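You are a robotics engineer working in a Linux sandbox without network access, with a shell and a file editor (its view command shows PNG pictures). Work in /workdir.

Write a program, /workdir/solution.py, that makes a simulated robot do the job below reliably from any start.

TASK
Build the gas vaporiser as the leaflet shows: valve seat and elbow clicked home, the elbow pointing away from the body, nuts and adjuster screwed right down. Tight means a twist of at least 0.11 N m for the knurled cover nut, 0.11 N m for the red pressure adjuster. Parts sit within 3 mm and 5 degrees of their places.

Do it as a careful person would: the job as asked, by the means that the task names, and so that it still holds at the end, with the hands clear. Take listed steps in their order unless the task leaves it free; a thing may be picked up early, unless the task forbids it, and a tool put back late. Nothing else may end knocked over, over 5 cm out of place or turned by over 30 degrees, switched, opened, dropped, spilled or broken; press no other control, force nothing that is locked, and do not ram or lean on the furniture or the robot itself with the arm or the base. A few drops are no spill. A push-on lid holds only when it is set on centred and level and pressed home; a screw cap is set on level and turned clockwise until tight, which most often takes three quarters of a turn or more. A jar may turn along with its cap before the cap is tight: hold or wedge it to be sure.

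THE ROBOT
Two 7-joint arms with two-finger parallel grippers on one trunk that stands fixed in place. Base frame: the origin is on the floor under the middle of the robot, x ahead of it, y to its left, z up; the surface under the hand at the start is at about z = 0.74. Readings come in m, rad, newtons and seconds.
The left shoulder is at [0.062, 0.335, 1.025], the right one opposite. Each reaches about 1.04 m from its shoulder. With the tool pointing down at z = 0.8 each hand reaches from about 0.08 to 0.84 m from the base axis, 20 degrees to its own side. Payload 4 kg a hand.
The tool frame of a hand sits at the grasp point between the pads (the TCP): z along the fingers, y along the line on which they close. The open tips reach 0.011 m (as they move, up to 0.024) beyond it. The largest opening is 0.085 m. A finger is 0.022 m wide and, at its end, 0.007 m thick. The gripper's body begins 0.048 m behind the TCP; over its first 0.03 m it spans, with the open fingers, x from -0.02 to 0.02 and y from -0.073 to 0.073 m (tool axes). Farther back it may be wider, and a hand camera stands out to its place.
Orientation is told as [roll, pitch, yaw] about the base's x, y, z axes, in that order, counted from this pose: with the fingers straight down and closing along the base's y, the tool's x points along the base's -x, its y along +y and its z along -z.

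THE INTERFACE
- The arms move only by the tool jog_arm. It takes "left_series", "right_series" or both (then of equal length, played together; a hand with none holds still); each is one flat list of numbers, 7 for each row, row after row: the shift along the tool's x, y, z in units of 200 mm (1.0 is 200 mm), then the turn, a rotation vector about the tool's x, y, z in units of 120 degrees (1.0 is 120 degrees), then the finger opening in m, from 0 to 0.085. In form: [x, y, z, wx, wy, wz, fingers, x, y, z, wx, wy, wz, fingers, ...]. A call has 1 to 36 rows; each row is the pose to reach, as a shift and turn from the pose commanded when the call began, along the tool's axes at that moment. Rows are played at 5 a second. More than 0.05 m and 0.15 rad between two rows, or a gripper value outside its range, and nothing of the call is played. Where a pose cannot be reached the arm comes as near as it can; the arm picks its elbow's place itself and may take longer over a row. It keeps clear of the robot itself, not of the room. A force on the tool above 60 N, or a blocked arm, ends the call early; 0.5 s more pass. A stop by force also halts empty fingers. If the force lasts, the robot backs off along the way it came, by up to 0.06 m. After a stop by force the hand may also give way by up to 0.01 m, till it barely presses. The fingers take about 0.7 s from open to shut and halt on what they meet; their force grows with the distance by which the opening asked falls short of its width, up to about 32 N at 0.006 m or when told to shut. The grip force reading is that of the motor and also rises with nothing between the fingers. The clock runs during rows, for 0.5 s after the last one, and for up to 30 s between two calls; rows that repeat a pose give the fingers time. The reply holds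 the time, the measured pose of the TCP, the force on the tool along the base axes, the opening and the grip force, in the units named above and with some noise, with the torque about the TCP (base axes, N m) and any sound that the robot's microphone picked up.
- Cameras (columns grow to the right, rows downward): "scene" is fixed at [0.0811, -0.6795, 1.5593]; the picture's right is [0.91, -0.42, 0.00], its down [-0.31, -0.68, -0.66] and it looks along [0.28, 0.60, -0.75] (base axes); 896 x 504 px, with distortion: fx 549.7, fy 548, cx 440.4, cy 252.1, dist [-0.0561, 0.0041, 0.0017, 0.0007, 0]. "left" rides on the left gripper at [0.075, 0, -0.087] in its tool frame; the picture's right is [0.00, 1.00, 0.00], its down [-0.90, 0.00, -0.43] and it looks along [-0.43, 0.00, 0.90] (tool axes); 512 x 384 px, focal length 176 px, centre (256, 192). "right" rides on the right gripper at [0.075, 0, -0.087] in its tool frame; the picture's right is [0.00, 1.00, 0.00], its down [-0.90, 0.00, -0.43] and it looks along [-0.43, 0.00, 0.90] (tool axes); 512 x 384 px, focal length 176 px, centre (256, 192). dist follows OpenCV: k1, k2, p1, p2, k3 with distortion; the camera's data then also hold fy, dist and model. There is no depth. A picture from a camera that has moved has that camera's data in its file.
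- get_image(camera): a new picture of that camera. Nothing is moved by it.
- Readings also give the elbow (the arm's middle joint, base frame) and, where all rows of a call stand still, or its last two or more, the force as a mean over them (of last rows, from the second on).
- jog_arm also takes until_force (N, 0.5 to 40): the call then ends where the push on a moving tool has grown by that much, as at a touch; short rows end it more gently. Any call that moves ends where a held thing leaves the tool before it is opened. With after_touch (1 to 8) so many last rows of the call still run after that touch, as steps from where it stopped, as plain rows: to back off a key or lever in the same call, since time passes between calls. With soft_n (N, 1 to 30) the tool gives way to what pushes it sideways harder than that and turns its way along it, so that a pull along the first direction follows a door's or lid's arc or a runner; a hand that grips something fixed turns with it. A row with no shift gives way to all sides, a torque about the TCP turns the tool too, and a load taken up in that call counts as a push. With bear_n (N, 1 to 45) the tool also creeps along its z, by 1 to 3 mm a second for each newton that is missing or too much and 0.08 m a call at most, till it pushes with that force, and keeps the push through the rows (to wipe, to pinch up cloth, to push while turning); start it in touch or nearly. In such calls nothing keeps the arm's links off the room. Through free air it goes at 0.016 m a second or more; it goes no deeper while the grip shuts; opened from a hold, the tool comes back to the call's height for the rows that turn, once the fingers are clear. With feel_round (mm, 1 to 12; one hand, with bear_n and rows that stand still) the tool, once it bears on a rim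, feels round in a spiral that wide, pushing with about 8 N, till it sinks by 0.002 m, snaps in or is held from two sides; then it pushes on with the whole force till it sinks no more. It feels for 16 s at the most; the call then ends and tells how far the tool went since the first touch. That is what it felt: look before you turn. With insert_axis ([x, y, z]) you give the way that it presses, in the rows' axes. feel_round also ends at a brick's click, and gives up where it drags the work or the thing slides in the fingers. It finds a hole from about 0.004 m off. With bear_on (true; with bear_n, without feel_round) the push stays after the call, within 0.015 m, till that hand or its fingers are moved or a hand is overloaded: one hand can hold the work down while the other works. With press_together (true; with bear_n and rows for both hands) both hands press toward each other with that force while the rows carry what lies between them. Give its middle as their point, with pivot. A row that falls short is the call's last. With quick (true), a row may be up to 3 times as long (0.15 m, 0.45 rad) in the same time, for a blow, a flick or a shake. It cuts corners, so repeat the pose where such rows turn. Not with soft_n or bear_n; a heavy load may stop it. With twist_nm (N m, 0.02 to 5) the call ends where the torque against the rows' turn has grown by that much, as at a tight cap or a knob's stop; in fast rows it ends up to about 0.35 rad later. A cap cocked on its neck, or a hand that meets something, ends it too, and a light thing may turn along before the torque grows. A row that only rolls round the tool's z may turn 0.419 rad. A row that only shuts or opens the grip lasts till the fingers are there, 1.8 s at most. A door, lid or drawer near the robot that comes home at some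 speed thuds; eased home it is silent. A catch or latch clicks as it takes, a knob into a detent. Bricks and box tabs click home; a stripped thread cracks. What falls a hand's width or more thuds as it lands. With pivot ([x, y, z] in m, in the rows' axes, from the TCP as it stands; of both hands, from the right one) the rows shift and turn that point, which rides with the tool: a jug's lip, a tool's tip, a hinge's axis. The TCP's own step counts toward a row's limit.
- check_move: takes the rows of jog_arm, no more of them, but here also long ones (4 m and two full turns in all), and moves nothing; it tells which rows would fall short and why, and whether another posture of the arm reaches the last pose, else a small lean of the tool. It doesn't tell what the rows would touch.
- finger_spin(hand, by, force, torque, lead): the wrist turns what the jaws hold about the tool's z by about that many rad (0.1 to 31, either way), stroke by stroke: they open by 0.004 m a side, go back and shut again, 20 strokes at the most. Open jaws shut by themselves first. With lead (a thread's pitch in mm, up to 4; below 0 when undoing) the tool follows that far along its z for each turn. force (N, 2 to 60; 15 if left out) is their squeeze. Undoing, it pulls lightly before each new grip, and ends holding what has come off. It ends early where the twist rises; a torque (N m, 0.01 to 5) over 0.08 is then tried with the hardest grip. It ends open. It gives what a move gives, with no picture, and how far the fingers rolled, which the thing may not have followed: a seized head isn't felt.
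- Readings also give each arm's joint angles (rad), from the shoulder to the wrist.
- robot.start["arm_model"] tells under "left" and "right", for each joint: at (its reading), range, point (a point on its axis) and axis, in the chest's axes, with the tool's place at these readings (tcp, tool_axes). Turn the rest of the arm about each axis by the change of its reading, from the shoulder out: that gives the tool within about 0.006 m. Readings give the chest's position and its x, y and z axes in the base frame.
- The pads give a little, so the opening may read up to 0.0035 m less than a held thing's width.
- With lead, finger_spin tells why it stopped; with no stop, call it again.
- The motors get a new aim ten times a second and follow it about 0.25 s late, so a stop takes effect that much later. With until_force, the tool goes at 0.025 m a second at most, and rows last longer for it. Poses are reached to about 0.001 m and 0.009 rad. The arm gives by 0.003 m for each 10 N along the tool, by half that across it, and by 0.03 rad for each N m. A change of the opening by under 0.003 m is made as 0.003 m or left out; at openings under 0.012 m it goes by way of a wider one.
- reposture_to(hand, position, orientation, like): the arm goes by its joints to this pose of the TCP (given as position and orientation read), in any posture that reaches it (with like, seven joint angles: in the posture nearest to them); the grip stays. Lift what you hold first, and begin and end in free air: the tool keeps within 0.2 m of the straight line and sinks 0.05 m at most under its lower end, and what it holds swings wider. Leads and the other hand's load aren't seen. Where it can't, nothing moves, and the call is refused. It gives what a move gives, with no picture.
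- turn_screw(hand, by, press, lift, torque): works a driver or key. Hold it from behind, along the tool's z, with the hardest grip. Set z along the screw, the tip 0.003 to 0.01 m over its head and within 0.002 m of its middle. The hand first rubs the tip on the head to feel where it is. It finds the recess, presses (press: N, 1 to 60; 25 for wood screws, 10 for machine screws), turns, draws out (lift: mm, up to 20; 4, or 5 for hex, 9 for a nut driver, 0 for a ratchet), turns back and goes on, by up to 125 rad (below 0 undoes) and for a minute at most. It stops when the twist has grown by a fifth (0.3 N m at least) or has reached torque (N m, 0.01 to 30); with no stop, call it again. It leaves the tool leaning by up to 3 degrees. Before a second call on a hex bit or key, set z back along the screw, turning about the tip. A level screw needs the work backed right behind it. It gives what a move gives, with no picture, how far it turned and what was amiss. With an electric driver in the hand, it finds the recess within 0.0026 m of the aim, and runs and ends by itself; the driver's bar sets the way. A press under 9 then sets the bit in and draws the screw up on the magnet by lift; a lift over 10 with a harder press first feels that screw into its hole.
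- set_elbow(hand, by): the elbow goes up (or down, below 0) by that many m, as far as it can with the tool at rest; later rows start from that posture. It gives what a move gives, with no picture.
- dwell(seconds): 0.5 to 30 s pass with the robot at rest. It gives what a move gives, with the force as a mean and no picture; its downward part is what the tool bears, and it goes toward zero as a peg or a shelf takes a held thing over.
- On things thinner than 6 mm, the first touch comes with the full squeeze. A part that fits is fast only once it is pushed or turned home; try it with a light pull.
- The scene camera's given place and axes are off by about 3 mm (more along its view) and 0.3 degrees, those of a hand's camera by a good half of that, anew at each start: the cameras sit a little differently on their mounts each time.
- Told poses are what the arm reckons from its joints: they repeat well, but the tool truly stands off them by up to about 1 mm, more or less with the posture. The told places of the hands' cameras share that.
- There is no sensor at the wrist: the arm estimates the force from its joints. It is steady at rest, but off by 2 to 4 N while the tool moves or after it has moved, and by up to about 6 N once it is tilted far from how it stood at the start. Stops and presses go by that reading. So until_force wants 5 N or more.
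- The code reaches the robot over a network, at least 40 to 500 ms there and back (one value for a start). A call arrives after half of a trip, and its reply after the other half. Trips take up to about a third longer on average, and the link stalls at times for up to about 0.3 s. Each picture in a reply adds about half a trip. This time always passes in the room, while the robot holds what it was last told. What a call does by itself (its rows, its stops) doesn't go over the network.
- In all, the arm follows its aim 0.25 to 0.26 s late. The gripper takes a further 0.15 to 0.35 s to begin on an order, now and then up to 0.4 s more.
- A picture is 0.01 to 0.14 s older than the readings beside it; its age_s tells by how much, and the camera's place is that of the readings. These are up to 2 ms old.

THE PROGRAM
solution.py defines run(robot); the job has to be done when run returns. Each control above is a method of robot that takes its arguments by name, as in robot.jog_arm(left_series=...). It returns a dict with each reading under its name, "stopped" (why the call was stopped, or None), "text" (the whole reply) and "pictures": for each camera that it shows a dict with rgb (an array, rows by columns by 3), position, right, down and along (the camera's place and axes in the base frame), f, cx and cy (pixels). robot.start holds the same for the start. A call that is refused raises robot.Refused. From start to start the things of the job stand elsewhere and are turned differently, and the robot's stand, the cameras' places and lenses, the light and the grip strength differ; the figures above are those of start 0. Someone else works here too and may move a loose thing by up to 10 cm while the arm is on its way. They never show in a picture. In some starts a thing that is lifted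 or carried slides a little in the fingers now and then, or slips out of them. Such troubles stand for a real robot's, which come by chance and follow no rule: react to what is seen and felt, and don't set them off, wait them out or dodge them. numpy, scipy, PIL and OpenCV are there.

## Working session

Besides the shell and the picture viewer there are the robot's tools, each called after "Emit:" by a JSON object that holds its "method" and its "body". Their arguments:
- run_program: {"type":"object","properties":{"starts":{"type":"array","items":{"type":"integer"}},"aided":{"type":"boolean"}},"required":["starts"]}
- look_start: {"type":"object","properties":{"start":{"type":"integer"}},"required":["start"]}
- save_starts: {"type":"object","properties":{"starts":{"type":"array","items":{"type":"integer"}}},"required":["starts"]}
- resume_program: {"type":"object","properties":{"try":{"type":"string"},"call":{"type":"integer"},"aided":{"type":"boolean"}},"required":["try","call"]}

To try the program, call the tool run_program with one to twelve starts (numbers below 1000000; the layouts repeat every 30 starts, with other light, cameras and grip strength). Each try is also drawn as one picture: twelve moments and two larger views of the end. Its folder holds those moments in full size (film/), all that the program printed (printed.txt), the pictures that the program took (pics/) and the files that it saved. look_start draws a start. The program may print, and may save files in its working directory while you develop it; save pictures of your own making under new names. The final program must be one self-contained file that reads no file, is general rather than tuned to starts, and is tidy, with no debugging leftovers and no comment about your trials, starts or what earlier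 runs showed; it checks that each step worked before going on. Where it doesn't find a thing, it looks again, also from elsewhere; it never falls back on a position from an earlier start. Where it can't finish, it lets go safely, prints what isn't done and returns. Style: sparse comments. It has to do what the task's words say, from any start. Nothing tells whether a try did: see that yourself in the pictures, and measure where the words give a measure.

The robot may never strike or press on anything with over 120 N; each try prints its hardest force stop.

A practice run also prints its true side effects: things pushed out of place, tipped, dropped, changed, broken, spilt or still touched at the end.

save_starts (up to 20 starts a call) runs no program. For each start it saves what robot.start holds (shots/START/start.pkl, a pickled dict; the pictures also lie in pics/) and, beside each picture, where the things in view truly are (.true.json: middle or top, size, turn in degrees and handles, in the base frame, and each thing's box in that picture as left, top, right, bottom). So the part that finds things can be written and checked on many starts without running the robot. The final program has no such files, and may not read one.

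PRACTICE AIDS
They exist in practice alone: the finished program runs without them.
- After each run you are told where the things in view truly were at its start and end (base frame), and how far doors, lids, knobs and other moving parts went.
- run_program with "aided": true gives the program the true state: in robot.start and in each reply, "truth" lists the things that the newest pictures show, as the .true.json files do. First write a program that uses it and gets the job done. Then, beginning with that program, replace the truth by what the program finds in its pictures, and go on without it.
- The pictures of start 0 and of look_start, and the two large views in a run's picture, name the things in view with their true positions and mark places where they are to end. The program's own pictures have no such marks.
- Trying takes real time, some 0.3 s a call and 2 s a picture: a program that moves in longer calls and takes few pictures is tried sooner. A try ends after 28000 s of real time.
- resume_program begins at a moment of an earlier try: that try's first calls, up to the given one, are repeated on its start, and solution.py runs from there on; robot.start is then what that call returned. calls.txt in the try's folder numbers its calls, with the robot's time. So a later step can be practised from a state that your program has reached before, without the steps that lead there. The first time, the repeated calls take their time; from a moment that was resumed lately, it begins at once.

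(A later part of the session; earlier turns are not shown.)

```bash
cd /workdir; cat src/c_parts.py src/e_bench.py
```

```text
# ---------------------------------------------------------------- the parts (mm; origin under the middle)

STUDS = [(46, 46), (-46, -46), (-46, 46), (46, -46)]
FILTER_AT, SEAT_AT, SPIGOT_AT = (14, 28), (-26, 0), (82, 0)
RIM, LEDGE, SOCKET, FLOOR, STUD_TOP, LUG, SPIGOT_TOP = 44, 39, 17, 8, 57, 24, 38
COVER_FOOT, EAR = 41.5, 8.3
LEAFLET_WIDTH, LEAFLET_HEIGHT, LEAFLET_LEAN = 0.42, 0.27, 0.5


def seen_past(eye, pieces, z, r, inside):
    """Keeps the points whose line of sight crosses height z inside (or outside) radius r."""
    kept = []
    for P, T in pieces:
        t = np.clip((z - P[:, 2:]) / (eye[2] / MM - P[:, 2:]), 0, 1)
        ok = (norm((P + t * (eye / MM - P))[:, :2], axis=1) < r) == inside
        kept.append((P[ok], T[ok]))
    return kept


def body_shape(stage, nuts=()):
    """Edges of the body while it is 'empty', 'open' or 'covered', with nuts on some of its studs."""
    def shape(eye):
        x = SPIGOT_AT[0]
        outlet = [ring(x, 0, SPIGOT_TOP, 5), ring(x, 0, SPIGOT_TOP, 7.2), ring(x, 0, LUG, 14, -1.6, 1.6)]
        outlet += [line((62, y, LUG - 1), (78, y, LUG - 1)) for y in (-13, 13)]
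        pieces = seen_past(eye, outlet, RIM + 6 * (stage == 'covered'), 59, False)
        if stage == 'covered':
            return join(pieces + cover_plate(eye, COVER_FOOT, nuts))
        pieces += [ring(0, 0, RIM, 58, heading(s) + 0.16, heading(s) + 1.41, 3) for s in STUDS]
        pieces += [ring(*s, RIM, 9, heading(s) - 2, heading(s) + 2) for s in STUDS]
        if stage == 'empty':
            inner = [ring(0, 0, LEDGE, 46, gap=3)]
            inner += seen_past(eye, [ring(*FILTER_AT, SOCKET, 12), ring(*SEAT_AT, SOCKET, 10.8)], LEDGE, 45, True)
            pieces += seen_past(eye, inner, RIM, 52, True)
        return join(pieces)
    return shape


def body_bulk(stage):
    """The body as upright cylinders (x, y, radius, height)."""
    bulk = [(x, y, 6, RIM) for x, y, _ in ring(0, 0, 0, 52, gap=8)[0]]
    bulk += [(*s, r, h) for s in STUDS for r, h in ((9.5, RIM), (3, STUD_TOP))]
    bulk += [(x, y, 7.5, 32) for x in (-62, -72, -82) for y in (-14, 14)]
    bulk += [(*SPIGOT_AT, 7.5, SPIGOT_TOP), (*SPIGOT_AT, 14, LUG), (66, 0, 14, LUG), (0, 64, 9, 32), (0, 76, 5, 30)]
    if stage == 'empty':
        posts = [(x, y, 3.5, 36) for x in (-5, 0, 5) for y in (-9.5, 9.5)]
        return bulk + posts + [(0, 0, 50, FLOOR), (*FILTER_AT, 12, SOCKET), (*SEAT_AT, 11, SOCKET)]
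    if stage == 'open':
        return bulk + [(0, 0, 52, 42), (0, 0, 8.5, 56)]
    ribs = [(*(r * flat(a)[:2]), 4, h) for a in rad([0, 90, 180, 270]) for r, h in ((27, 68), (35, 62), (43, 56))]
    return bulk + ribs + [(0, 0, 58, 50), (0, 0, 22.5, 91)] + [(*s, 9.5, 50) for s in STUDS]


def cover_plate(eye, z, nuts=()):
    plate = [ring(0, 0, z + EAR, 57.5, heading(s) + 0.17, heading(s) + 1.4, 3) for s in STUDS]
    plate += [ring(*s, z + EAR + 12.8, 9.8) if s in nuts else ring(*s, z + EAR, 9.1, heading(s) - 2, heading(s) + 2)
              for s in STUDS]
    return seen_past(eye, seen_past(eye, plate, z + 49, 23, False), z + 28, 23, False)


def cover_shape(eye):
    holes = seen_past(eye, [ring(*s, EAR, 3.05) for s in STUDS], 49, 23, False)
    return join(cover_plate(eye, 0) + holes + [ring(0, 0, 49, 7.5), ring(0, 0, 49, 21.5, gap=4)])


def diaphragm_shape(eye):
    return join([ring(0, 0, 2, 52, gap=3), ring(0, 0, 3.3, 29.9, gap=3)])


def rocker_shape(eye):
    corners = [(-27.5, -5.9, 10), (27.5, -5.9, 10), (27.5, 5.9, 10), (-27.5, 5.9, 10)]
    pieces = [line(corners[i - 1], corners[i], 1.5) for i in range(4)]
    return join(pieces + [ring(-20.6, 0, 10, 4.35, gap=0.8)])


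def turned(*steps, rings=(), rods=(), circles=(), bore=0.0):
    """A lathe-turned solid from its steps (foot, top, radius) and further rings (height, radius)."""
    rings = [(z, r) for z0, z1, r in steps for z in (z0, z1)] + list(rings)
    return Solid([((0, 0, z0), (0, 0, z1), r) for z0, z1, r in steps] + list(rods),
                 [((0, 0, z), EZ, r) for z, r in rings] + list(circles), bore)


class Kind:
    """A sort of part: its edges, colours and size, and where the fingers take it (width, height of their tips).

    period is the turn after which it looks the same (None: round). It may be found upright, on its side
    or tipped onto its neck; each posture is the part's pose over the spot on the table under its middle."""

    def __init__(self, name, shape, colours, radius, height, width, tips, period=None, rim=None, necked=False):
        self.name, self.shape, self.colours, self.period, self.rim = name, shape, colours, period, rim
        self.radius, self.height, self.width, self.tips = np.array([radius, height, width, tips]) * MM
        self.necked, self.flip = necked, Pose((0, 0, self.height), rot(np.pi * EX))
        self.turns = rad(np.arange(0, 360, period or 15))
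        self.postures = [('upright', Pose((0, 0, 0)))]
        if isinstance(shape, Solid):
            for side in (1, -1) if period else (1,):
                R = rot(rad(9) * EY * bool(period)) @ rot(side * np.pi / 2 * EX)
                self.postures.append(('lying', Pose(self.width / 2 * EZ - self.height / 2 * R[:, 2], R)))
        if necked:
            (_, shoulder, neck), (_, _, head) = shape.rods
            R = rot(np.arctan2(shoulder[2], head - neck) * EX)
            self.postures.append(('lying', Pose((0, -self.height / 2 * R[1, 2], neck * MM * R[2, 1]), R)))


BRASS = 'brass glint white'
BARB_AT, BARB_TIP = 21.7, 36
FILTER = Kind('filter', turned((0, 23, 7.8), rings=[(2.4, 7.8), (20.6, 7.8)]), 'bronze dark grey', 8, 23, 16, 14)
SEAT = Kind('valve seat', turned((0, 7, 6), (7, 15.6, 7.8), rings=[(16, 2.15), (0, 2.15)]), BRASS,
            8, 16, 16, 9, necked=True)
ROCKER = Kind('rocker', rocker_shape, BRASS, 28, 11, 12, 2.5, period=360)
DIAPHRAGM = Kind('diaphragm', diaphragm_shape, 'red', 52, 17, 17, 6, rim=(2, 52))
SPRING = Kind('spring', turned((1.7, 28.2, 12.3), rings=[(1.7, 9.2), (28.2, 9.2)], bore=9.2), 'blue',
              13, 30, 26, 14)
NYLON = Kind('spring seat', turned((0, 6, 8.5), (6, 13.2, 13.5)), 'white grey', 13.5, 14, 27, 7, necked=True)
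COVER = Kind('cover', cover_shape, 'dark grey', 75, 49, 44, 30, period=90, rim=(EAR, 57.5))
NUT = Kind('nut', turned((0, 3.3, 7.5), (3.3, 12.8, 9.65), rings=[(13, 2.95), (0, 2.95)]), BRASS,
           10, 13, 20, 4, necked=True)
ADJUSTER = Kind('adjuster', turned((0, 9, 7), (9, 21.3, 12.6)), 'red', 13, 22, 26, 11.5, necked=True)
ELBOW = Kind('elbow', turned((0, 28.5, 12.9), rings=[(0, 9.3), (32, 9)],
                             rods=[((0, 0, BARB_AT), (BARB_TIP, 0, BARB_AT), 6.1)],
                             circles=[((x, 0, BARB_AT), EX, r)
                                      for x, r in ((18.5, 6.4), (24.7, 6.4), (31, 6.4), (BARB_TIP, 4.8))]),
             'green', 37, 32, 26, 14, period=360)
KINDS = [FILTER, SEAT, ROCKER, DIAPHRAGM, SPRING, NYLON, COVER, NUT, ADJUSTER, ELBOW]


class Step:
    """A part's place in the body (mm): the heights of its foot where it enters, where it comes to rest and
    when it is home. sides holds the fingers to one line; shift moves them along the part."""

    def __init__(self, kind, at, entry, rest, home=None, yaw=0.0, sides=False, shift=0.0, lead=None):
        self.kind, self.at, self.yaw, self.shift, self.lead = kind, at, yaw, shift * MM, lead
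        self.entry, self.rest, self.home = entry * MM, rest * MM, (home or rest) * MM
        self.turns = [0.0] if sides else kind.turns
        self.clicks = home is not None and lead is None

    def place(self, z, turn=0.0):
        return Pose((self.at[0] * MM, self.at[1] * MM, z), rz(self.yaw + turn))


STEPS = [Step(FILTER, FILTER_AT, SOCKET, 10, yaw=heading(FILTER_AT), sides=True, shift=-4),
         Step(SEAT, SEAT_AT, SOCKET, 12, 11, sides=True),
         Step(ROCKER, (-4.7, 0), 35, 27.7, shift=-13.5),
         Step(DIAPHRAGM, (0, 0), RIM, LEDGE),
         Step(SPRING, (0, 0), 56, 42),
         Step(NYLON, (0, 0), 73, 66),
         Step(COVER, (0, 0), STUD_TOP, COVER_FOOT),
         *[Step(NUT, stud, STUD_TOP, 56, 50, lead=1.0) for stud in STUDS],
         Step(ADJUSTER, (0, 0), 91, 87, 81, lead=1.5),
         Step(ELBOW, SPIGOT_AT, SPIGOT_TOP, 25.5, LUG)]


# ---------------------------------------------------------------- what is on the bench

class Thing:
    """A loose part as one picture showed it."""

    def __init__(self, kind, posture, spot, offset, score, view):
        self.kind, self.posture, self.score, self.view = kind, posture, score, view
        self.p, self.pose = spot.p, spot @ offset
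        self.quality = score / norm(spot.p - view.camera.p)
        self.original = self

    def carried(self, carry):
        """The same part as it would lie after a move."""
        other = copy.copy(self)
        other.p, other.pose = carry @ self.p, carry @ self.pose
        return other

    def flip(self):
        self.posture, self.pose = 'upside down', self.pose @ self.kind.flip

    @property
    def middle(self):
        return self.pose @ (0, 0, self.kind.height / 2)

    @property
    def handles(self):
        """The rods by which the part can be held however it lies: their middle, axis and length."""
        kind, pose = self.kind, self.pose
        if kind is ROCKER:
            return [(pose @ (x, 0, 0.005), pose.R[:, 0], 0.022) for x in (-0.016, 0.022)]
        foot = kind.tips if kind.rim else 0.0
        return [(pose @ (0, 0, (foot + kind.height) / 2), pose.R[:, 2], kind.height - foot)]

    @property
    def cylinders(self):
        kind = self.kind
        if self.posture == 'astray':
            return [(*self.p[:2], kind.radius, self.middle[2] - TABLE + kind.height / 2)]
        if kind is COVER:
            return [(*self.p[:2], kind.radius, 0.015), (*self.p[:2], 0.04, 0.025), (*self.p[:2], 0.023, kind.height)]
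        if kind is ROCKER:
            return [(*(self.pose @ (x, 0, 0))[:2], 0.013, kind.height) for x in (-0.017, 0, 0.017)]
        if kind is ELBOW:
            return [(*(self.pose @ (x, 0, z))[:2], 0.017, kind.height) for x, z in ((0, 0.016), (0.022, 0.021))]
        if self.posture == 'lying':
            return [(*self.p[:2], np.hypot(kind.radius, kind.height / 2), kind.width)]
        return [(*self.p[:2], kind.radius, kind.height)]


def shows_pad(view, rocker):
    pad, bar = view.sample(view.project(rocker @ np.array([(-0.0206, 0, 0.01), (-0.01, 0, 0.01)]))).sum(1)
    return pad < 0.7 * bar


def shows_bare_spring(view, seat):
    patches = Patches(view)
    return (patches.share(patches.has('blue'), seat @ (ring(0, 0, 6, 10.8)[0] * MM)) or 0) > 0.25


def shows_spring_seat(view, cover):
    hole, tower = (view.sample(view.project(cover @ (ring(0, 0, 47, r, gap=1)[0] * MM)))[:, 1] for r in (3, 14))
    return np.percentile(hole, 75) > 1.8 * np.median(tower)


def match(view, patch, kind, posture, offset):
    """Fits one posture of a part to a patch's outline; returns a Thing or None."""
    shape = posed(kind.shape, offset)
    period = 360 if posture == 'lying' else kind.period
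    centre = middle(patch)
    start = at_height(view.cast(centre, TABLE + min(kind.height, kind.width) / 2), TABLE)

    def outline(pose):
        return hull(view.project(pose @ shape(pose.inv() @ view.camera.p)[0]))

    guesses = []
    for yaw in rad(np.arange(0, period, 10)) if period else [0.0]:
        pose = Pose(start, rz(yaw))
        pose = pose.shifted(view.cast(centre) - view.cast(middle(outline(pose))))
        guesses.append((overlap(outline(pose), patch), yaw, pose))
    guesses.sort(key=lambda guess: -guess[0])
    distinct = guesses[:1]
    for guess in guesses:
        if guess[0] > 0.8 * guesses[0][0] and all(abs(wrap(guess[1] - other[1])) > rad(35) for other in distinct):
            distinct.append(guess)
    best = None
    for cover, _, guess in distinct[:6]:
        if cover < 0.45:
            continue
        turns = rad(np.arange(-15, 16, 3)) if period else (0.0,)
        for radius in (0.001, 0.003 + 0.12 * kind.radius):
            pose, _ = search(view, shape, guess, radius, turns)
            pose, score = fit([view], shape, pose, [3e-3, 3e-3, 0, 0, 0, 0.1 * bool(period)], (2, 1.5, 1.5))
            score *= overlap(outline(pose), patch) * (1 if kind is not ROCKER or shows_pad(view, pose) else 0.3)
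            if best is None or score > best.score:
                best = Thing(kind, posture, pose, offset, score, view)
    return best


def match_round(view, pixels, shape, rim, period):
    """Finds a large round thing, which may be partly out of view, by its rim (height, radius) and then its turn."""
    edge = join([ring(0, 0, *rim, gap=4)])
    centre = view.cast(np.mean(pixels, axis=1)[::-1], TABLE + rim[0] * MM)
    pose, _ = search(view, lambda eye: edge, Pose(at_height(centre, TABLE)), 0.035)
    pose, _ = search(view, shape, pose, 0.002, rad(np.arange(0, period or 1, 2.5)))
    pose, score = fit([view], shape, pose, [3e-3, 3e-3, 0, 0, 0, 0.05 * bool(period)])
    return pose, score * view.sees(pose @ shape(pose.inv() @ view.camera.p)[0]).mean()


def distance(points, cylinders):
    """From each point to each cylinder (x, y, radius, height) that stands on the table; below 0 inside."""
    c = np.array(cylinders)
    aside = norm(points[..., None, :2] - c[:, :2], axis=-1) - c[:, 2]
    above = points[..., None, 2] - TABLE - c[:, 3]
    return np.hypot(np.maximum(aside, 0), np.maximum(above, 0)) + np.minimum(np.maximum(aside, above), 0)


class Bench:
    """What is known of the table: the body, the loose parts and the leaflet."""

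    def __init__(self):
        self.body, self.leaflet = None, None
        self.done, self.things, self.dropped, self.pictures = [], [], set(), []
        self.missed = []  # where a part seemed to be, but a closer look or the fingers found none

    @property
    def stage(self):
        kinds = [step.kind for step in self.done]
        return 'covered' if COVER in kinds else 'open' if DIAPHRAGM in kinds else 'empty'

    @property
    def shape(self):
        return body_shape(self.stage, [step.at for step in self.done if step.kind is NUT])

    @property
    def wanted(self):
        return list(dict.fromkeys(step.kind for step in STEPS if step not in self.done))

    def behind_leaflet(self, P, eye):
        """Which points stand behind the leaflet or are hidden by it."""
        if self.leaflet is None:
            return np.zeros(P.shape[:-1], bool)
        P, eye = self.leaflet[0].inv() @ P, self.leaflet[0].inv() @ eye
        depth, ahead = P[..., 0] - LEAFLET_LEAN * P[..., 2], max(LEAFLET_LEAN * eye[2] - eye[0], 0)
        crossing = eye[1] + (P[..., 1] - eye[1]) * ahead / np.maximum(ahead + depth, 1e-6)
        return (depth > 0) & (np.minimum(np.abs(P[..., 1]), np.abs(crossing)) < self.leaflet[1])

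    def before_leaflet(self, patches):
        return patches.odd & ~self.behind_leaflet(patches.spot, patches.view.camera.p)

    def body_mask(self, view):
        mask = np.zeros(view.rgb.shape[:2], np.uint8)
        for x, y, r, h in self.body_cylinders():
            P = np.vstack([ring(x, y, TABLE + z, r + 0.0015, gap=r / 4)[0] for z in (0, h)])
            if ((view.camera.inv() @ P)[:, 2] > 0.03).all():
                cv2.fillConvexPoly(mask, np.int32(hull(view.project(P))), 1)
        return mask > 0

    def identify(self, patches, pixels, area, whole):
        view, (rows, columns) = patches.view, pixels
        patch = hull(np.c_[columns, rows])
        found = []
        for kind in self.wanted:
            footprint = np.pi * kind.radius * (kind.radius if kind.period != 360 else kind.width / 2)
            if not 0.4 < area / footprint < 4.5 or patches.has(kind.colours)[pixels].mean() < 0.3:
                continue
            if kind.rim:
                pose, score = match_round(view, pixels, kind.shape, kind.rim, kind.period)
                if score > 0.45:
                    found.append((score, Thing(kind, 'upright', pose, Pose((0, 0, 0)), score, view)))
                continue
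            for posture, offset in kind.postures if whole else ():
                thing = match(view, patch, kind, posture, offset)
                if thing and thing.score > 0.2:
                    usual = posture == 'upright' or kind is ELBOW or kind in self.dropped
                    found.append((thing.score * (1 if usual else 0.7), thing))
        return max(found, key=lambda pair: pair[0])[1] if found else None

    def notice(self, patches):
        """Brings the list of loose parts up to date with a picture."""
        around = np.array([(x, y, 0.003) for x in (-0.004, 0, 0.004) for y in (-0.004, 0, 0.004)])
        self.things = [thing for thing in self.things if patches.share(~patches.bare, thing.p + around) != 0]
        loose = self.before_leaflet(patches) & ~self.body_mask(patches.view)
        unexplained = np.zeros_like(loose)
        for pixels, area, whole in patches.split(loose):
            new = self.identify(patches, pixels, area, whole)
            unexplained[pixels] = new is None or new.score < 0.35
            self.add(new)
        # A part may have run together with glare or with its neighbour.
        for mask in [patches.sharp] + [patches.has(colours) for colours in {kind.colours for kind in self.wanted}]:
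            for pixels, area, whole in patches.split(ndimage.binary_closing(mask) & unexplained):
                new = self.identify(patches, pixels, area, whole)
                if new and new.score > 0.35:
                    self.add(new)
                    unexplained[pixels] = False

    def forget(self, thing):
        self.things = [other for other in self.things if other is not thing]

    def add(self, new):
        if new is None or not (0.2 < new.p[0] < 0.85 and abs(new.p[1]) < 0.65):
            return
        doubtful = new.score < 0.42 and any(norm(new.p - p) < 0.03 for p in self.missed)
        same = [old for old in self.things if norm(old.p - new.p) < 0.016]
        if not doubtful and not any(norm(old.p - new.p) < 0.006 and old.quality > 1.2 * new.quality for old in same):
            self.things = [old for old in self.things if old not in same] + [new]

    def find_body(self, pictures, best_score=0.4):
        best, rim = None, (COVER_FOOT + EAR, 57.5) if self.stage == 'covered' else (RIM, 58)
        for patches in pictures:
            for pixels, area, _ in patches.split(self.before_leaflet(patches)):
                if 0.008 < area < 0.06:
                    pose, score = match_round(patches.view, pixels, self.shape, rim, 360)
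                    if score > best_score and patches.view.sees(pose @ (np.r_[SPIGOT_AT, SPIGOT_TOP] * MM)):
                        best, best_score = pose, score
        return best

    def find_leaflet(self, pictures):
        """The leaflet's foot is the nearest long straight edge with paper beyond it and table before it."""
        points = [np.zeros((0, 3))]
        for patches in pictures:
            paper = patches.has('white grey')
            for pixels, area, _ in patches.split(paper):
                P = patches.spot[pixels]
                P = P[patches.view.sees(P - 0.006 * EX) & (P[:, 0] > 0.5)]
                if area > 0.002 and len(P):
                    u, v = np.round(patches.view.project(P - 0.006 * EX)).astype(int).T
                    points.append(P[~paper[v, u] & (~patches.odd[v, u] | patches.has('brass bronze')[v, u])])
        P = np.unique(np.round(np.vstack(points) / 0.003), axis=0) * 0.003
        best, longest = None, 0.1
        for yaw in rad(np.arange(-40, 41)):
            x, y, _ = (P @ rz(yaw)).T
            for front in np.arange(0.4, 0.9, 0.003):
                on = np.sort(y[np.abs(x - front - 0.003) < 0.004])
                runs = np.split(on, np.flatnonzero(np.diff(on) > 0.04) + 1)
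                on = max(runs, key=len)
                if len(on) and len(on) * 0.0015 > longest:
                    longest = len(on) * 0.0015
                    half = max(on[-1] - on[0], 2 * LEAFLET_WIDTH - (on[-1] - on[0])) / 2
                    best = Pose(rz(yaw) @ (front, (on[0] + on[-1]) / 2, TABLE), rz(yaw)), half
        return best

    def likely_middles(self, pictures, kind, around):
        """Points in the room where several pictures show a part's colour and the body is not."""
        k = np.arange(-0.13, 0.13, 0.004)
        grid = np.stack(np.meshgrid(k + around[0], k + around[1], TABLE + np.arange(0.006, 0.08, 0.004)), -1)
        votes = np.zeros(grid.shape[:-1])
        for patches in pictures:
            colour = ndimage.binary_fill_holes(patches.has(kind.colours.split()[0])) + 0.5 * patches.has(kind.colours)
            colour = cv2.GaussianBlur(np.float32(colour), (0, 0), 400 * (kind.radius if kind.rim else kind.width / 2))
            u, v = np.moveaxis(patches.view.project(grid), -1, 0)
            votes += np.sqrt(ndimage.map_coordinates(colour, [v, u], order=1))
        peaks = (votes == ndimage.maximum_filter(votes, 5)) & (votes > 0.4 * len(pictures))
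        points = grid[peaks][np.argsort(-votes[peaks])]
        return [p for p in points if self.has_room(kind, p)][:2 if kind.rim or kind is ELBOW else 6]

    def has_room(self, kind, p):
        """Whether a part's middle can be at a point without being in the body, or being another part."""
        others = [thing for thing in self.things if thing.kind is not kind or thing.score > 0.6]
        gap = distance(p[None], self.body_cylinders() + [c for thing in others for c in thing.cylinders]).min()
        missed = any(norm(p - other) < 0.005 for other in self.missed)
        return not missed and not self.behind_leaflet(p, p) and (bool(kind.rim) or gap > 0.003)

    def find_stray(self, pictures, kind, around, place):
        """A part that may lie anyhow: on or against other things, or in its own place.

        Many attitudes are fitted at each likely point; then the best fits are jogged and fitted again."""
        views, solid = [patches.view for patches in pictures], isinstance(kind.shape, Solid)
        middle = EZ * (kind.rim[0] * MM if kind.rim else kind.height / 2)
        sigma = np.array([0.004 + 0.1 * kind.radius] * 3 + [0.3, 0.3, 0.4 * bool(kind.period)])

        def fitted(pose):
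            pose, score = fit(views, kind.shape, pose, sigma, (12, 8, 6, 4, 2, 1.5) if kind.rim else (4, 3, 2, 1.5))
            inside = [pose @ (0.7 * kind.shape(pose.inv() @ view.camera.p)[0] + 0.3 * middle) for view in views]
            main, any_colour = (np.mean([seen.share(seen.has(names), P) or 0 for seen, P in zip(pictures, inside)])
                                for names in (kind.colours.split()[0], kind.colours))
            main = any_colour if kind is FILTER and abs(pose.R[2, 2]) > 0.99 else main
            centre = pose @ middle
            possible = centre[2] > TABLE + 0.002 and (norm(pose.p - place.p) < 0.006 or self.has_room(kind, centre))
            possible &= solid or pose.R[2, 2] > 0.5
            possible &= kind is not ROCKER or sum(shows_pad(view, pose) for view in views) > 1
            return score * min(1, any_colour / 0.6) * min(1, main / 0.2) * possible, pose

        heights = np.linspace(1, -1, 40) if solid else np.linspace(1, 0.55, 16 if kind is DIAPHRAGM else 9)
        attitudes = [rot(np.arccos(z) * flat(2.4 * i)) @ rz(turn) for i, z in enumerate(heights)
                     for turn in rad(np.arange(0, kind.period or 1, 45))]
        guesses = [Pose(p - R @ middle, R) for p in self.likely_middles(pictures, kind, around) for R in attitudes]
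        guesses += [Pose(self.on_top(around + (x, y, 0)), place.R) for x, y in product((-0.008, 0, 0.008), repeat=2)]
        fits, random = [fitted(pose) for pose in guesses + [place]], np.random.default_rng(0)
        for _ in range(8):
            fits = sorted(fits, key=lambda pair: -pair[0])[:5]
            for _, pose in fits * 3:
                shift, turn = (0.6 * sigma * random.normal(size=6)).reshape(2, 3)
                fits.append(fitted(pose @ pivoted(middle, rot(turn)).shifted(shift)))
        score, pose = max(fits, key=lambda pair: pair[0])
        spot = Pose(at_height(pose @ middle, TABLE))
        found = score > (0.4 if kind is SPRING else 0.55)
        return Thing(kind, 'astray', spot, spot.inv() @ pose, score, views[0]) if found else None

    def on_top(self, p):
        """The point over a spot at which a thing would stand on the body, or else on the table."""
        return at_height(p, TABLE + max([0] + [h for x, y, r, h in self.body_cylinders() if norm(p[:2] - (x, y)) < r]))

    def body_cylinders(self):
        local = body_bulk(self.stage)
        for step in self.done:
            if not step.kind.rim:
                along = np.arange(-22, 23, 11) if step.kind is ROCKER else (0,)
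                local += [(step.at[0] + x, step.at[1], step.kind.width / MM / 2, (step.home + step.kind.height) / MM)
                          for x in along]
        local = np.array(local) * MM
        return list(np.c_[(self.body @ (local[:, :3] * (1, 1, 0)))[:, :2], local[:, 2:]])

    def free(self, p, radius, ignore=None):
        """Whether the table was seen bare all round a spot, and nothing has come there since."""
        P = np.vstack([ring(p[0], p[1], TABLE, r, gap=0.008)[0] for r in np.linspace(0.005, radius + 0.02, 4)])
        return (self.clearance(at_height(p, TABLE + 0.01)[None], np.array([radius]), ignore) > 0.03
                and any((patches.share(patches.bare, P) or 0) > 0.95 and patches.view.sees(P).all()
                        for patches in self.pictures))

    def clearance(self, centres, radii, ignore=None, body=True):
        """The least gap between some spheres and the things on the table."""
        cylinders = [c for thing in self.things if thing is not ignore for c in thing.cylinders]
        cylinders += self.body_cylinders() if body and self.body is not None else []
        gap = (distance(centres, cylinders) - radii[:, None]).min() if cylinders else 1.0
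        if self.leaflet is not None:
            x, y, z = np.moveaxis(self.leaflet[0].inv() @ centres, -1, 0)
            gaps = [(LEAFLET_LEAN * z - x) / np.hypot(1, LEAFLET_LEAN), np.abs(y) - self.leaflet[1], z - LEAFLET_HEIGHT]
            gap = min(gap, (np.max(gaps, axis=0) - radii).min())
        return float(gap)
```

```bash
cd /workdir; cat src/b_view.py; cat dev/x_drop.py; grep -n "drag_out" dev/*.py
```

```text
# ---------------------------------------------------------------- pictures and model fitting

class View:
    """A hand camera's picture, with the tool's pose and opening at that moment."""

    def __init__(self, picture, width, mount):
        self.rgb = picture['rgb']
        self.f = picture['f']
        self.centre = np.array([picture['cx'], picture['cy']]) - 0.5
        axes = np.array([picture['right'], picture['down'], picture['along']]).T
        self.told = Pose(picture['position'], Rotation.from_matrix(axes).as_matrix())
        self.tool, self.width, self.mount = self.told @ Pose(CAMERA_AT, CAMERA_AXES).inv(), width, mount
        self.image = cv2.GaussianBlur(self.rgb.astype(np.float32), (0, 0), 0.6)
        self.level = float(np.median(self.image[:200].mean(2)))
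        self.held = ()

    @property
    def camera(self):
        return self.told @ Pose(self.mount[:3], rot(self.mount[3:]))

    def project(self, P):
        q = self.camera.inv() @ P
        return q[..., :2] / np.maximum(q[..., 2:], 1e-3) * self.f + self.centre

    def cast(self, uv, z=TABLE):
        """Where the lines of sight of pixels meet a height."""
        camera = self.camera
        ray = (uv - self.centre) / self.f @ camera.R[:, :2].T + camera.R[:, 2]
        return camera.p + ray * (z - camera.p[2]) / np.minimum(ray[..., 2:], -0.05)

    def sample(self, uv, mode=cv2.INTER_LINEAR):
        uv = np.asarray(uv, np.float32)
        if uv.ndim == 2:
            return self.sample(uv[None], mode)[0]
        return cv2.remap(self.image, uv[..., 0], uv[..., 1], mode, borderMode=cv2.BORDER_REPLICATE)

    def sees(self, P):
        """Which points lie in the picture and are not behind the gripper or what it holds."""
        uv = self.project(P)
        ok = np.all((uv > 4) & (uv < np.array(self.rgb.shape[1::-1]) - 5), axis=-1)
        ray = self.tool.inv() @ P - CAMERA_AT
        tip, half = tip_reach(self.width), self.width / 2
        for x in (0.013, 0.0, -0.012):
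            t = (x - CAMERA_AT[0]) / np.minimum(ray[..., 0], -1e-6)
            y, rise = np.abs(t * ray[..., 1]), tip + 0.002 - (CAMERA_AT[2] + t * ray[..., 2])
            finger = (y > half - 0.001) & (y < half + 0.011 + 1.1 * rise)
            ok &= ~((t < 1) & (rise > 0) & (finger | (rise > tip + 0.03)))
        for sphere in self.held:
            to = sphere[:3] - CAMERA_AT
            ok &= norm(np.cross(ray, to), axis=-1) > (sphere[3] + 0.003) * norm(ray, axis=-1)
        return ok

    def outline(self, shape, pose):
        """Visible edge points of a posed shape: in the room, in the picture, and their normals."""
        P, T = shape(pose.inv() @ self.camera.p)
        P, T = pose @ P, T @ pose.R.T
        ok = self.sees(P)
        P, T = P[ok], T[ok]
        uv = self.project(P)
        t = self.project(P + 1e-4 * T) - uv
        return P, uv, np.c_[t[:, 1], -t[:, 0]] / np.maximum(norm(t, axis=1), 1e-9)[:, None]

    def edges(self, uv, n, reach):
        """Offset along each normal to the likeliest edge, and that edge's contrast."""
        t = np.arange(-reach - 1, reach + 1.01, 0.5)
        profile = self.sample(uv[:, None] + n[:, None] * t[:, None], mode=cv2.INTER_CUBIC)
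        g = norm(profile[:, 2:] - profile[:, :-2], axis=2) / self.level
        peaks = (g[:, 1:-1] >= g[:, 2:]) & (g[:, 1:-1] > g[:, :-2])
        score = peaks * np.sqrt(g[:, 1:-1]) * np.exp(-0.5 * (t[2:-2] / reach) ** 2)
        i, k = score.argmax(1) + 1, np.arange(len(uv))
        a, b, c = g[k, i - 1], g[k, i], g[k, i + 1]
        return t[i + 1] + 0.25 * (a - c) / np.minimum(a - 2 * b + c, -1e-6), b * (score.max(1) > 0)

    def edge_score(self, uv, n):
        """Mean contrast across the given edge points (last but one axis), less that along them."""
        def step(d):
            return norm(self.sample(uv + 0.8 * d) - self.sample(uv - 0.8 * d), axis=-1) / self.level
        across, along = step(n), step(n[..., ::-1] * [1, -1])
        return (np.tanh(across / 0.25) - np.tanh(along / 0.25)).mean(-1)


def fit(views, shape, pose, sigma, reaches=(3, 3, 2, 1.5, 1.5), mount_sigma=None):
    """Moves a pose till the shape's edges lie on those of the pictures.

    sigma holds the prior spread of the shift and the turn along the pose's own axes (0: fixed).
    With mount_sigma the camera's place on the hand is refined too.
    Returns the pose and, from 0 to 1, how well the edges agree."""
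    spread = np.r_[sigma, np.zeros(6) if mount_sigma is None else mount_sigma]
    free = spread > 0
    start, moved, score = pose, np.zeros(12), 0.0
    moved[6:] = views[0].mount
    for reach in reaches:
        rows, offsets, contrasts = [], [], []
        for view in views:
            P, uv, n = view.outline(shape, pose)
            if len(P) < 4:
                continue
            offset, contrast = view.edges(uv, n, reach)
            camera = view.camera
            q = camera.inv() @ P
            gq = np.c_[n, -(n * q[:, :2]).sum(1) / q[:, 2]] * view.f / q[:, 2:]
            g = gq @ camera.R.T @ start.R
            rows.append(np.c_[g, np.cross((P - pose.p) @ start.R, g), -gq, -np.cross(q, gq)])
            offsets.append(offset)
            contrasts.append(contrast)
        if not rows:
            return pose, 0.0
        J, r, contrast = np.vstack(rows)[:, free], np.concatenate(offsets), np.concatenate(contrasts)
        prior = (0.6 / spread[free]) ** 2
        step = np.zeros(free.sum())
        for scale in reach * np.array([1, 0.5, 0.3, 0.25, 0.25]):
            w = np.clip(contrast / 0.04 - 1, 0, 1) / (1 + ((r - J @ step) / scale) ** 2)
            step = np.linalg.solve(J.T @ (J * w[:, None]) + np.diag(prior), J.T @ (w * r) - prior * moved[free])
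        moved[free] += step
        pose = start @ Pose(moved[:3], rot(moved[3:6]))
        views[0].mount[:] = moved[6:]
        score = float(np.mean(np.tanh(contrast / 0.12) * np.exp(-0.5 * (r - J @ step) ** 2)))
    return pose, score


def search(view, shape, pose, radius, turns=(0.0,)):
    """The best match of the shape among level shifts within the radius and the given turns."""
    pitch = 0.8 * norm(pose.p - view.camera.p) / view.f
    k = np.arange(-int(radius / pitch), int(radius / pitch) + 1) * pitch
    shifts = np.array([(x, y, 0) for x in k for y in k if np.hypot(x, y) <= radius])
    best, best_score = pose, -1.0
    for turn in turns:
        turned = Pose(pose.p, rz(turn) @ pose.R)
        P, uv, n = view.outline(shape, turned)
        if len(P) < 8:
            continue
        scores = view.edge_score(view.project(P + shifts[:, None]), n)
        if scores.max() > best_score:
            best, best_score = turned.shifted(shifts[scores.argmax()]), float(scores.max())
    return best, best_score


# Colours as they differ from the table's: log red/green, log green/blue, log brightness.
PALETTE = {'white': (-0.22, -0.25, 0.65), 'grey': (-0.2, -0.24, -0.1), 'dark': (-0.2, -0.3, -0.8),
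           'brass': (-0.03, 0.28, -0.1), 'glint': (-0.13, 0.05, 0.6), 'bronze': (0.21, 0.13, -0.4),
           'red': (0.7, -0.1, -0.4), 'green': (-0.7, 0.1, 0.0), 'blue': (-0.55, -0.7, -1.0)}
SHADOW_TINT = (0.04, 0.1)


class Patches:
    """Splits a picture into bare table and the patches that differ from it."""

    def __init__(self, view):
        self.view = view
        rows, columns = np.indices(view.rgb.shape[:2])
        self.spot = view.cast(np.dstack([columns, rows]))
        far = norm(self.spot - view.camera.p, axis=2) / (view.camera.p[2] - TABLE)
        self.seen = view.sees(self.spot) & (far < 2.2)
        red, green, blue = np.log(cv2.GaussianBlur(view.image, (0, 0), 0.7) + 6).transpose(2, 0, 1)
        tint = np.dstack([red - green, green - blue, green])
        wood = self.seen & (far < 1.5) & (self.spot[..., 0] > 0.3) & (np.abs(self.spot[..., 1]) < 0.65)
        if wood.sum() < 2000:
            wood = self.seen
        table = np.array([0.28, 0.4, np.median(green)])
        for within in (0.22, 0.1):
            like = wood & (norm(tint[..., :2] - table[:2], axis=2) < within)
            table = np.median(tint[like], axis=0) if like.any() else table
        tint -= table
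        self.colour = np.argmin([norm((tint - c) * (1, 1, 0.25), axis=2) for c in PALETTE.values()], axis=0)
        around = cv2.medianBlur(np.uint8(np.clip(green * 40, 0, 255)), 51) / 40
        shade = np.maximum(-tint[..., 2:], 0)
        off = np.minimum(norm(tint[..., :2], axis=2), norm(tint[..., :2] - shade * SHADOW_TINT, axis=2))
        odd = (off > 0.1 + 0.02 * shade[..., 0]) | (green - around > 0.3)
        self.odd = ndimage.binary_opening(ndimage.binary_closing(odd), np.ones((3, 3))) & self.seen
        self.bare = self.seen & ~self.odd
        nearby = cv2.medianBlur(np.uint8(np.clip(tint * 100 + 128, 0, 255)), 71) / 100 - 1.28
        self.sharp = (norm((tint - nearby)[..., :2], axis=2) > 0.12) | (green - around > 0.3)

    def has(self, names):
        return np.isin(self.colour, [list(PALETTE).index(name) for name in names.split()]) & self.odd

    def split(self, mask):
        """For each connected patch: its pixels, its area on the table and whether all of it is in view."""
        labels, _ = ndimage.label(ndimage.binary_opening(mask, np.ones((4, 4))))
        cut = set(labels[ndimage.binary_dilation(~self.seen)])
        for label in np.flatnonzero(np.bincount(labels.ravel())[1:] > 25) + 1:
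            rows, columns = np.nonzero(labels == label)
            area = cv2.contourArea(hull(self.spot[rows, columns, :2]))
            yield (rows, columns), area, label not in cut

    def share(self, mask, P):
        """The share of the visible points that fall on the mask; None if few are visible."""
        ok = self.view.sees(P)
        u, v = np.round(self.view.project(P[ok])).astype(int).T
        return float(mask[v, u].mean()) if ok.sum() > 0.7 * len(P) else None


def hull(points):
    return cv2.convexHull(np.float32(points))


def middle(outline):
    m = cv2.moments(outline)
    return np.array([m['m10'], m['m01']]) / max(m['m00'], 1e-9)


def overlap(a, b):
    common = cv2.intersectConvexConvex(a, b)[0]
    return common / max(cv2.contourArea(a) + cv2.contourArea(b) - common, 1e-9)


# Edge pieces, in mm; a shape is a function from the eye's place to points and tangents.

def ring(x, y, z, r, a0=0.0, a1=2 * np.pi, gap=2.0):
    n = max(6, int(r * (a1 - a0) / gap))
    a = a0 + (np.arange(n) + 0.5) / n * (a1 - a0)
    return np.c_[x + r * np.cos(a), y + r * np.sin(a), np.full(n, z)], np.c_[-np.sin(a), np.cos(a), 0 * a]


def line(a, b, gap=2.0):
    a, b = np.array(a, float), np.array(b, float)
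    n = max(2, int(norm(b - a) / gap))
    return a + (np.arange(n)[:, None] + 0.5) / n * (b - a), np.tile(unit(b - a), (n, 1))


def join(pieces):
    return np.vstack([p for p, _ in pieces]) * MM, np.vstack([t for _, t in pieces])


def posed(shape, offset):
    def moved(eye):
        P, T = shape(offset.inv() @ eye)
        return offset @ P, T @ offset.R.T
    return moved


class Solid:
    """A shape made of round rods (end, end, radius), with further circles (middle, axis, radius) on it."""

    def __init__(self, rods, circles=(), bore=0.0, gap=1.5):
        self.rods = [(np.array(a, float), np.array(b, float), r) for a, b, r in rods]
        self.bore, self.gap = bore, gap
        self.circles = [self.circle(np.array(c, float), np.array(axis, float), r) for c, axis, r in circles]

    def circle(self, middle, axis, r):
        u = unit(np.cross(axis, EY))
        frame = np.array([u, np.cross(axis, u), axis])
        P, T = ring(0, 0, 0, r, gap=min(self.gap, r / 4))
        return P @ frame + middle, T @ frame

    def hits(self, P, eye, shrink=0.0):
        """Which lines from the points to the eye pass through the solid."""
        ray, hit = eye - P, np.zeros(len(P), bool)
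        for a, b, r in self.rods:
            axis = unit(b - a)
            along, rate = (P - a) @ axis, ray @ axis + 1e-9
            ends = np.sort([(shrink - along) / rate, (norm(b - a) - shrink - along) / rate], axis=0)
            o, d = P - a - along[:, None] * axis, ray - rate[:, None] * axis
            dd = (d * d).sum(1) + 1e-9
            mid = -(o * d).sum(1) / dd
            half = mid ** 2 - ((o * o).sum(1) - (r - shrink) ** 2) / dd
            root = np.sqrt(np.maximum(half, 0))
            enters, leaves = np.maximum(np.maximum(mid - root, ends[0]), 0), np.minimum(mid + root, ends[1])
            widest = np.maximum(*(norm(o + t[:, None] * d, axis=1) for t in (enters, leaves)))
            hit |= (half > 0) & (leaves > enters) & (widest > self.bore + shrink)
        return hit

    def __call__(self, eye):
        eye, pieces = eye / MM, list(self.circles)
        for a, b, r in self.rods:
            axis = unit(b - a)
            d = eye - a - (eye - a) @ axis * axis
            if norm(d) > r + 15:
                c = r / norm(d)
                for side in (-1, 1):
                    e = r * (c * unit(d) + side * np.sqrt(1 - c * c) * np.cross(axis, unit(d)))
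                    pieces.append(line(a + e, b + e, self.gap))
        P, T = join(pieces)
        seen = ~self.hits(P / MM, eye, 0.3)
        return P[seen], T[seen]
# forced drops near the body: one for each kind in DROP
DROP=dict(kinds=None,near=(0.03,0.10))
_insert=Job.insert; rng=np.random.default_rng()
dropped=set()
def insert(j,arm,step):
    if step not in dropped and (step.kind is not NUT or step.at in STUDS[::2]):
        dropped.add(step); b=j.bench
        for _ in range(30):
            r=rng.uniform(*DROP['near'])+0.5*step.kind.radius*bool(step.kind.rim); p=b.body.p+r*flat(rng.uniform(0,6.3))
            goal=Pose(at_height(p,TABLE+0.103),arm.aim.R)
            if arm.reaches(goal) and p[0]>0.36: break
        else: return _insert(j,arm,step)
        j.travel(arm,goal,descend=False); arm.hold,h=None,arm.hold; arm.grip(h.width+0.02); arm.grip(0); arm.hold=h
        u=tr(step.kind,p); log('NOTE forced drop at',mm(b.body.inv()@arm.tool.p))
        raise Dropped('forced',arm.tool.p)
    return _insert(j,arm,step)
Job.insert=insert
_attempt=Job.attempt
def attempt(j,action):
    try: _attempt(j,action)
    except Setback as e:
        log('NOTE FAILED',j.step.kind.name,e)
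        raise
Job.attempt=attempt
dev/log.py:67:hook(Hands,'drag_out',lambda j,*a:log('  NOTE drag_out'))
dev/sd.py:19:        elif re.search('FAILED|Not done|Error|END|turn_up|drag_out|relocate|retrieve|upside|regrip|sits False|left the tool',l): out.append(l.replace('NOTE ','')[:50 if 'FAILED' in l or 'END' in l or 'Error' in l else 18])
```

```bash
cd /workdir; cp -r src /tmp/src_bak5; ls runs 2>/dev/null | tail -3; ls | head -30; ls -d */023* 2>/dev/null | head; cat dev/log.py | sed -n 55,80p | cut -c1-170
```

```text
023_start67
023_start68
023_start69
dev
pics
runs
shots
solution.py
src
src_old
start0
v
runs/023_start60
runs/023_start61
runs/023_start62
runs/023_start63
runs/023_start64
runs/023_start65
runs/023_start66
runs/023_start67
runs/023_start68
runs/023_start69
    setattr(cls,name,g)
def desc(t):
    u=tr(t.kind,t.p)
    return f"{t.kind.name} {t.posture} {t.p[:2].round(3)} s{t.score:.2f} v{t.view.n}"+(f" err{mm(t.p[:2]-u['centre'][:2])} tilt{u['tilt']}" if u else '')
def begin(j): step=j.step; DEV['tag']=step.kind.name.replace(' ','_'); log(f"== {j.reading['time']} {step.kind.name}")
def strayed(b,r,c,pics,kind,around,place):
    DEV['strays']=DEV.get('strays',[])+[dict(views=[p.view.n for p in pics],kind=kind.name,around=around,place=(place.p,place.R),things=[(t.kind.name,t.posture,t.p,t.pose
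    u=tr(kind,r.p if r else around)
    log('  NOTE stray',kind.name,f'v{pics[0].view.n}',r and f"s{r.score:.2f} at{mm(b.body.inv()@(r.pose@(0,0,kind.height/2)))} tilt{np.degrees(np.arccos(r.pose.R[2,2])):.
hook(Bench,'find_stray',None,strayed)
hook(Hands,'retrieve',lambda j,*a:log('  NOTE retrieve'))
hook(Job,'install',begin)
hook(Hands,'drag_out',lambda j,*a:log('  NOTE drag_out'))
hook(Hands,'survey',None,lambda j,r,c:log('survey',j.reading['time'],j.bench.body and (j.bench.body.p[:2].round(3),round(np.degrees(j.bench.body.yaw))),j.bench.leaflet an
hook(Hands,'calibrate',None,lambda j,r,c,a:log('cal',a.name,mm(a.mount[:3]),np.degrees(a.mount[3:]).round(2),round(DEV['fit'][1],2),mm(j.bench.body.p[:2])))
hook(Hands,'inspect',None,lambda j,r,c,a,t,*x:log('  inspect',a.name,desc(r) if isinstance(r,Thing) else f'{r} v{DEV["n"]} for {desc(t)}'))
hook(Hands,'in_hand',None,lambda j,r,c,a,v:log(f"    hand v{v.n} {mm(a.hold.pose.p)} d{r if isinstance(r,Exception) else mm(r)}"))
hook(Hands,'fit_body',lambda j,v,*a:j.bench.body,lambda j,r,c,v,*a:log(f"    body v{v.n} d{mm(DEV['fit'][0].p-c.p)} {np.degrees(DEV['fit'][0].yaw-c.yaw):.1f} s{DEV['fit']
hook(Hands,'relocate',lambda j,*a:log('  relocate'))
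hook(Hands,'turn_up',lambda j,*a:log('  turn_up'))
hook(Hands,'upside_down',None,lambda j,r,c,*a:log('  upside_down',r))
hook(Job,'fell_in',None,lambda j,r,c,*a:log('  NOTE fell_in',r))
hook(Job,'regrip',lambda j,*a:log('  regrip'))
hook(Hands,'set_down',lambda j,*a:log('  set_down'))
def felt(a,r,c,*x,**k):
    if a.hold and a.tool.p[2]>TABLE+0.035 and norm(a.tool.p[:2]-a.job.bench.body.p[:2])<0.1 and (r is not False or len(x)<2 and k): log('    foot',mm(a.job.bench.body.inv
```

```bash
cd /workdir; grep -n "Trying\|refused\|NOTE" runs/023_start61/log.txt | tail -22 | cut -c1-190; cat dev/tr.sh; tail -30 runs/023_start61/calls.txt | cut -c1-150
```

```text
15:  NOTE retrieve
32:NOTE forced drop at (-78.8 32.6 102.4)
33:  NOTE fell_in False
34:Trying again: forced
38:  NOTE retrieve
39:  NOTE drag_out
42:  NOTE retrieve
43:Trying again: the fingers missed the valve seat
48:  NOTE retrieve
49:  NOTE drag_out
53:  NOTE retrieve
54:  NOTE drag_out
62:Trying again: the left arm does not reach its pose
63:Trying again: the left arm refused a move: it found no way there; nothing moved
65:Trying again: the left arm does not reach its pose
66:Trying again: the left arm refused a move: it found no way there; nothing moved
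68:Trying again: the left arm does not reach its pose
69:Trying again: the left arm refused a move: it found no way there; nothing moved
71:Trying again: the left arm does not reach its pose
72:Trying again: the left arm refused a move: it found no way there; nothing moved
73:NOTE FAILED valve seat the left arm refused a move: it found no way there; nothing moved
74:Not done: valve seat, rocker, diaphragm, spring, spring seat, cover, nut, nut, nut, nut, adjuster, elbow (the left arm refused a move: it found no way there; nothing moved)
#!/bin/bash
# trace lines of a run between two times
awk -v a=$2 -v b=$3 '$2>=a && $2<=b' /workdir/runs/$1*/trace.txt | sed -E 's/ q\[[^]]*\]//; s/; the commanded pose is now the measured one//; s/the force on the tool changed by as much as was asked/touch/; s/jog_arm //; s/\{\} //; s/, /,/g' | cut -c1-${4:-200}
225 505.8 s jog_arm
226 506.7 s jog_arm
227 507.6 s jog_arm
228 508.6 s jog_arm
229 509.5 s jog_arm
230 510.4 s jog_arm
231 511.6 s jog_arm
232 513.0 s jog_arm
233 514.1 s jog_arm
234 515.1 s jog_arm
235 516.0 s jog_arm
236 516.9 s jog_arm
237 518.3 s jog_arm
238 519.6 s jog_arm
239 520.6 s jog_arm
240 521.5 s jog_arm
241 522.5 s jog_arm
242 523.8 s jog_arm
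243 525.4 s jog_arm
244 526.3 s jog_arm
245 527.2 s jog_arm
246 528.2 s jog_arm
247 529.7 s jog_arm
248 531.2 s jog_arm
249 532.2 s jog_arm
250 533.1 s jog_arm
251 534.4 s jog_arm
252 535.6 s jog_arm
253 536.9 s jog_arm
254 553.7 s reposture_to
```

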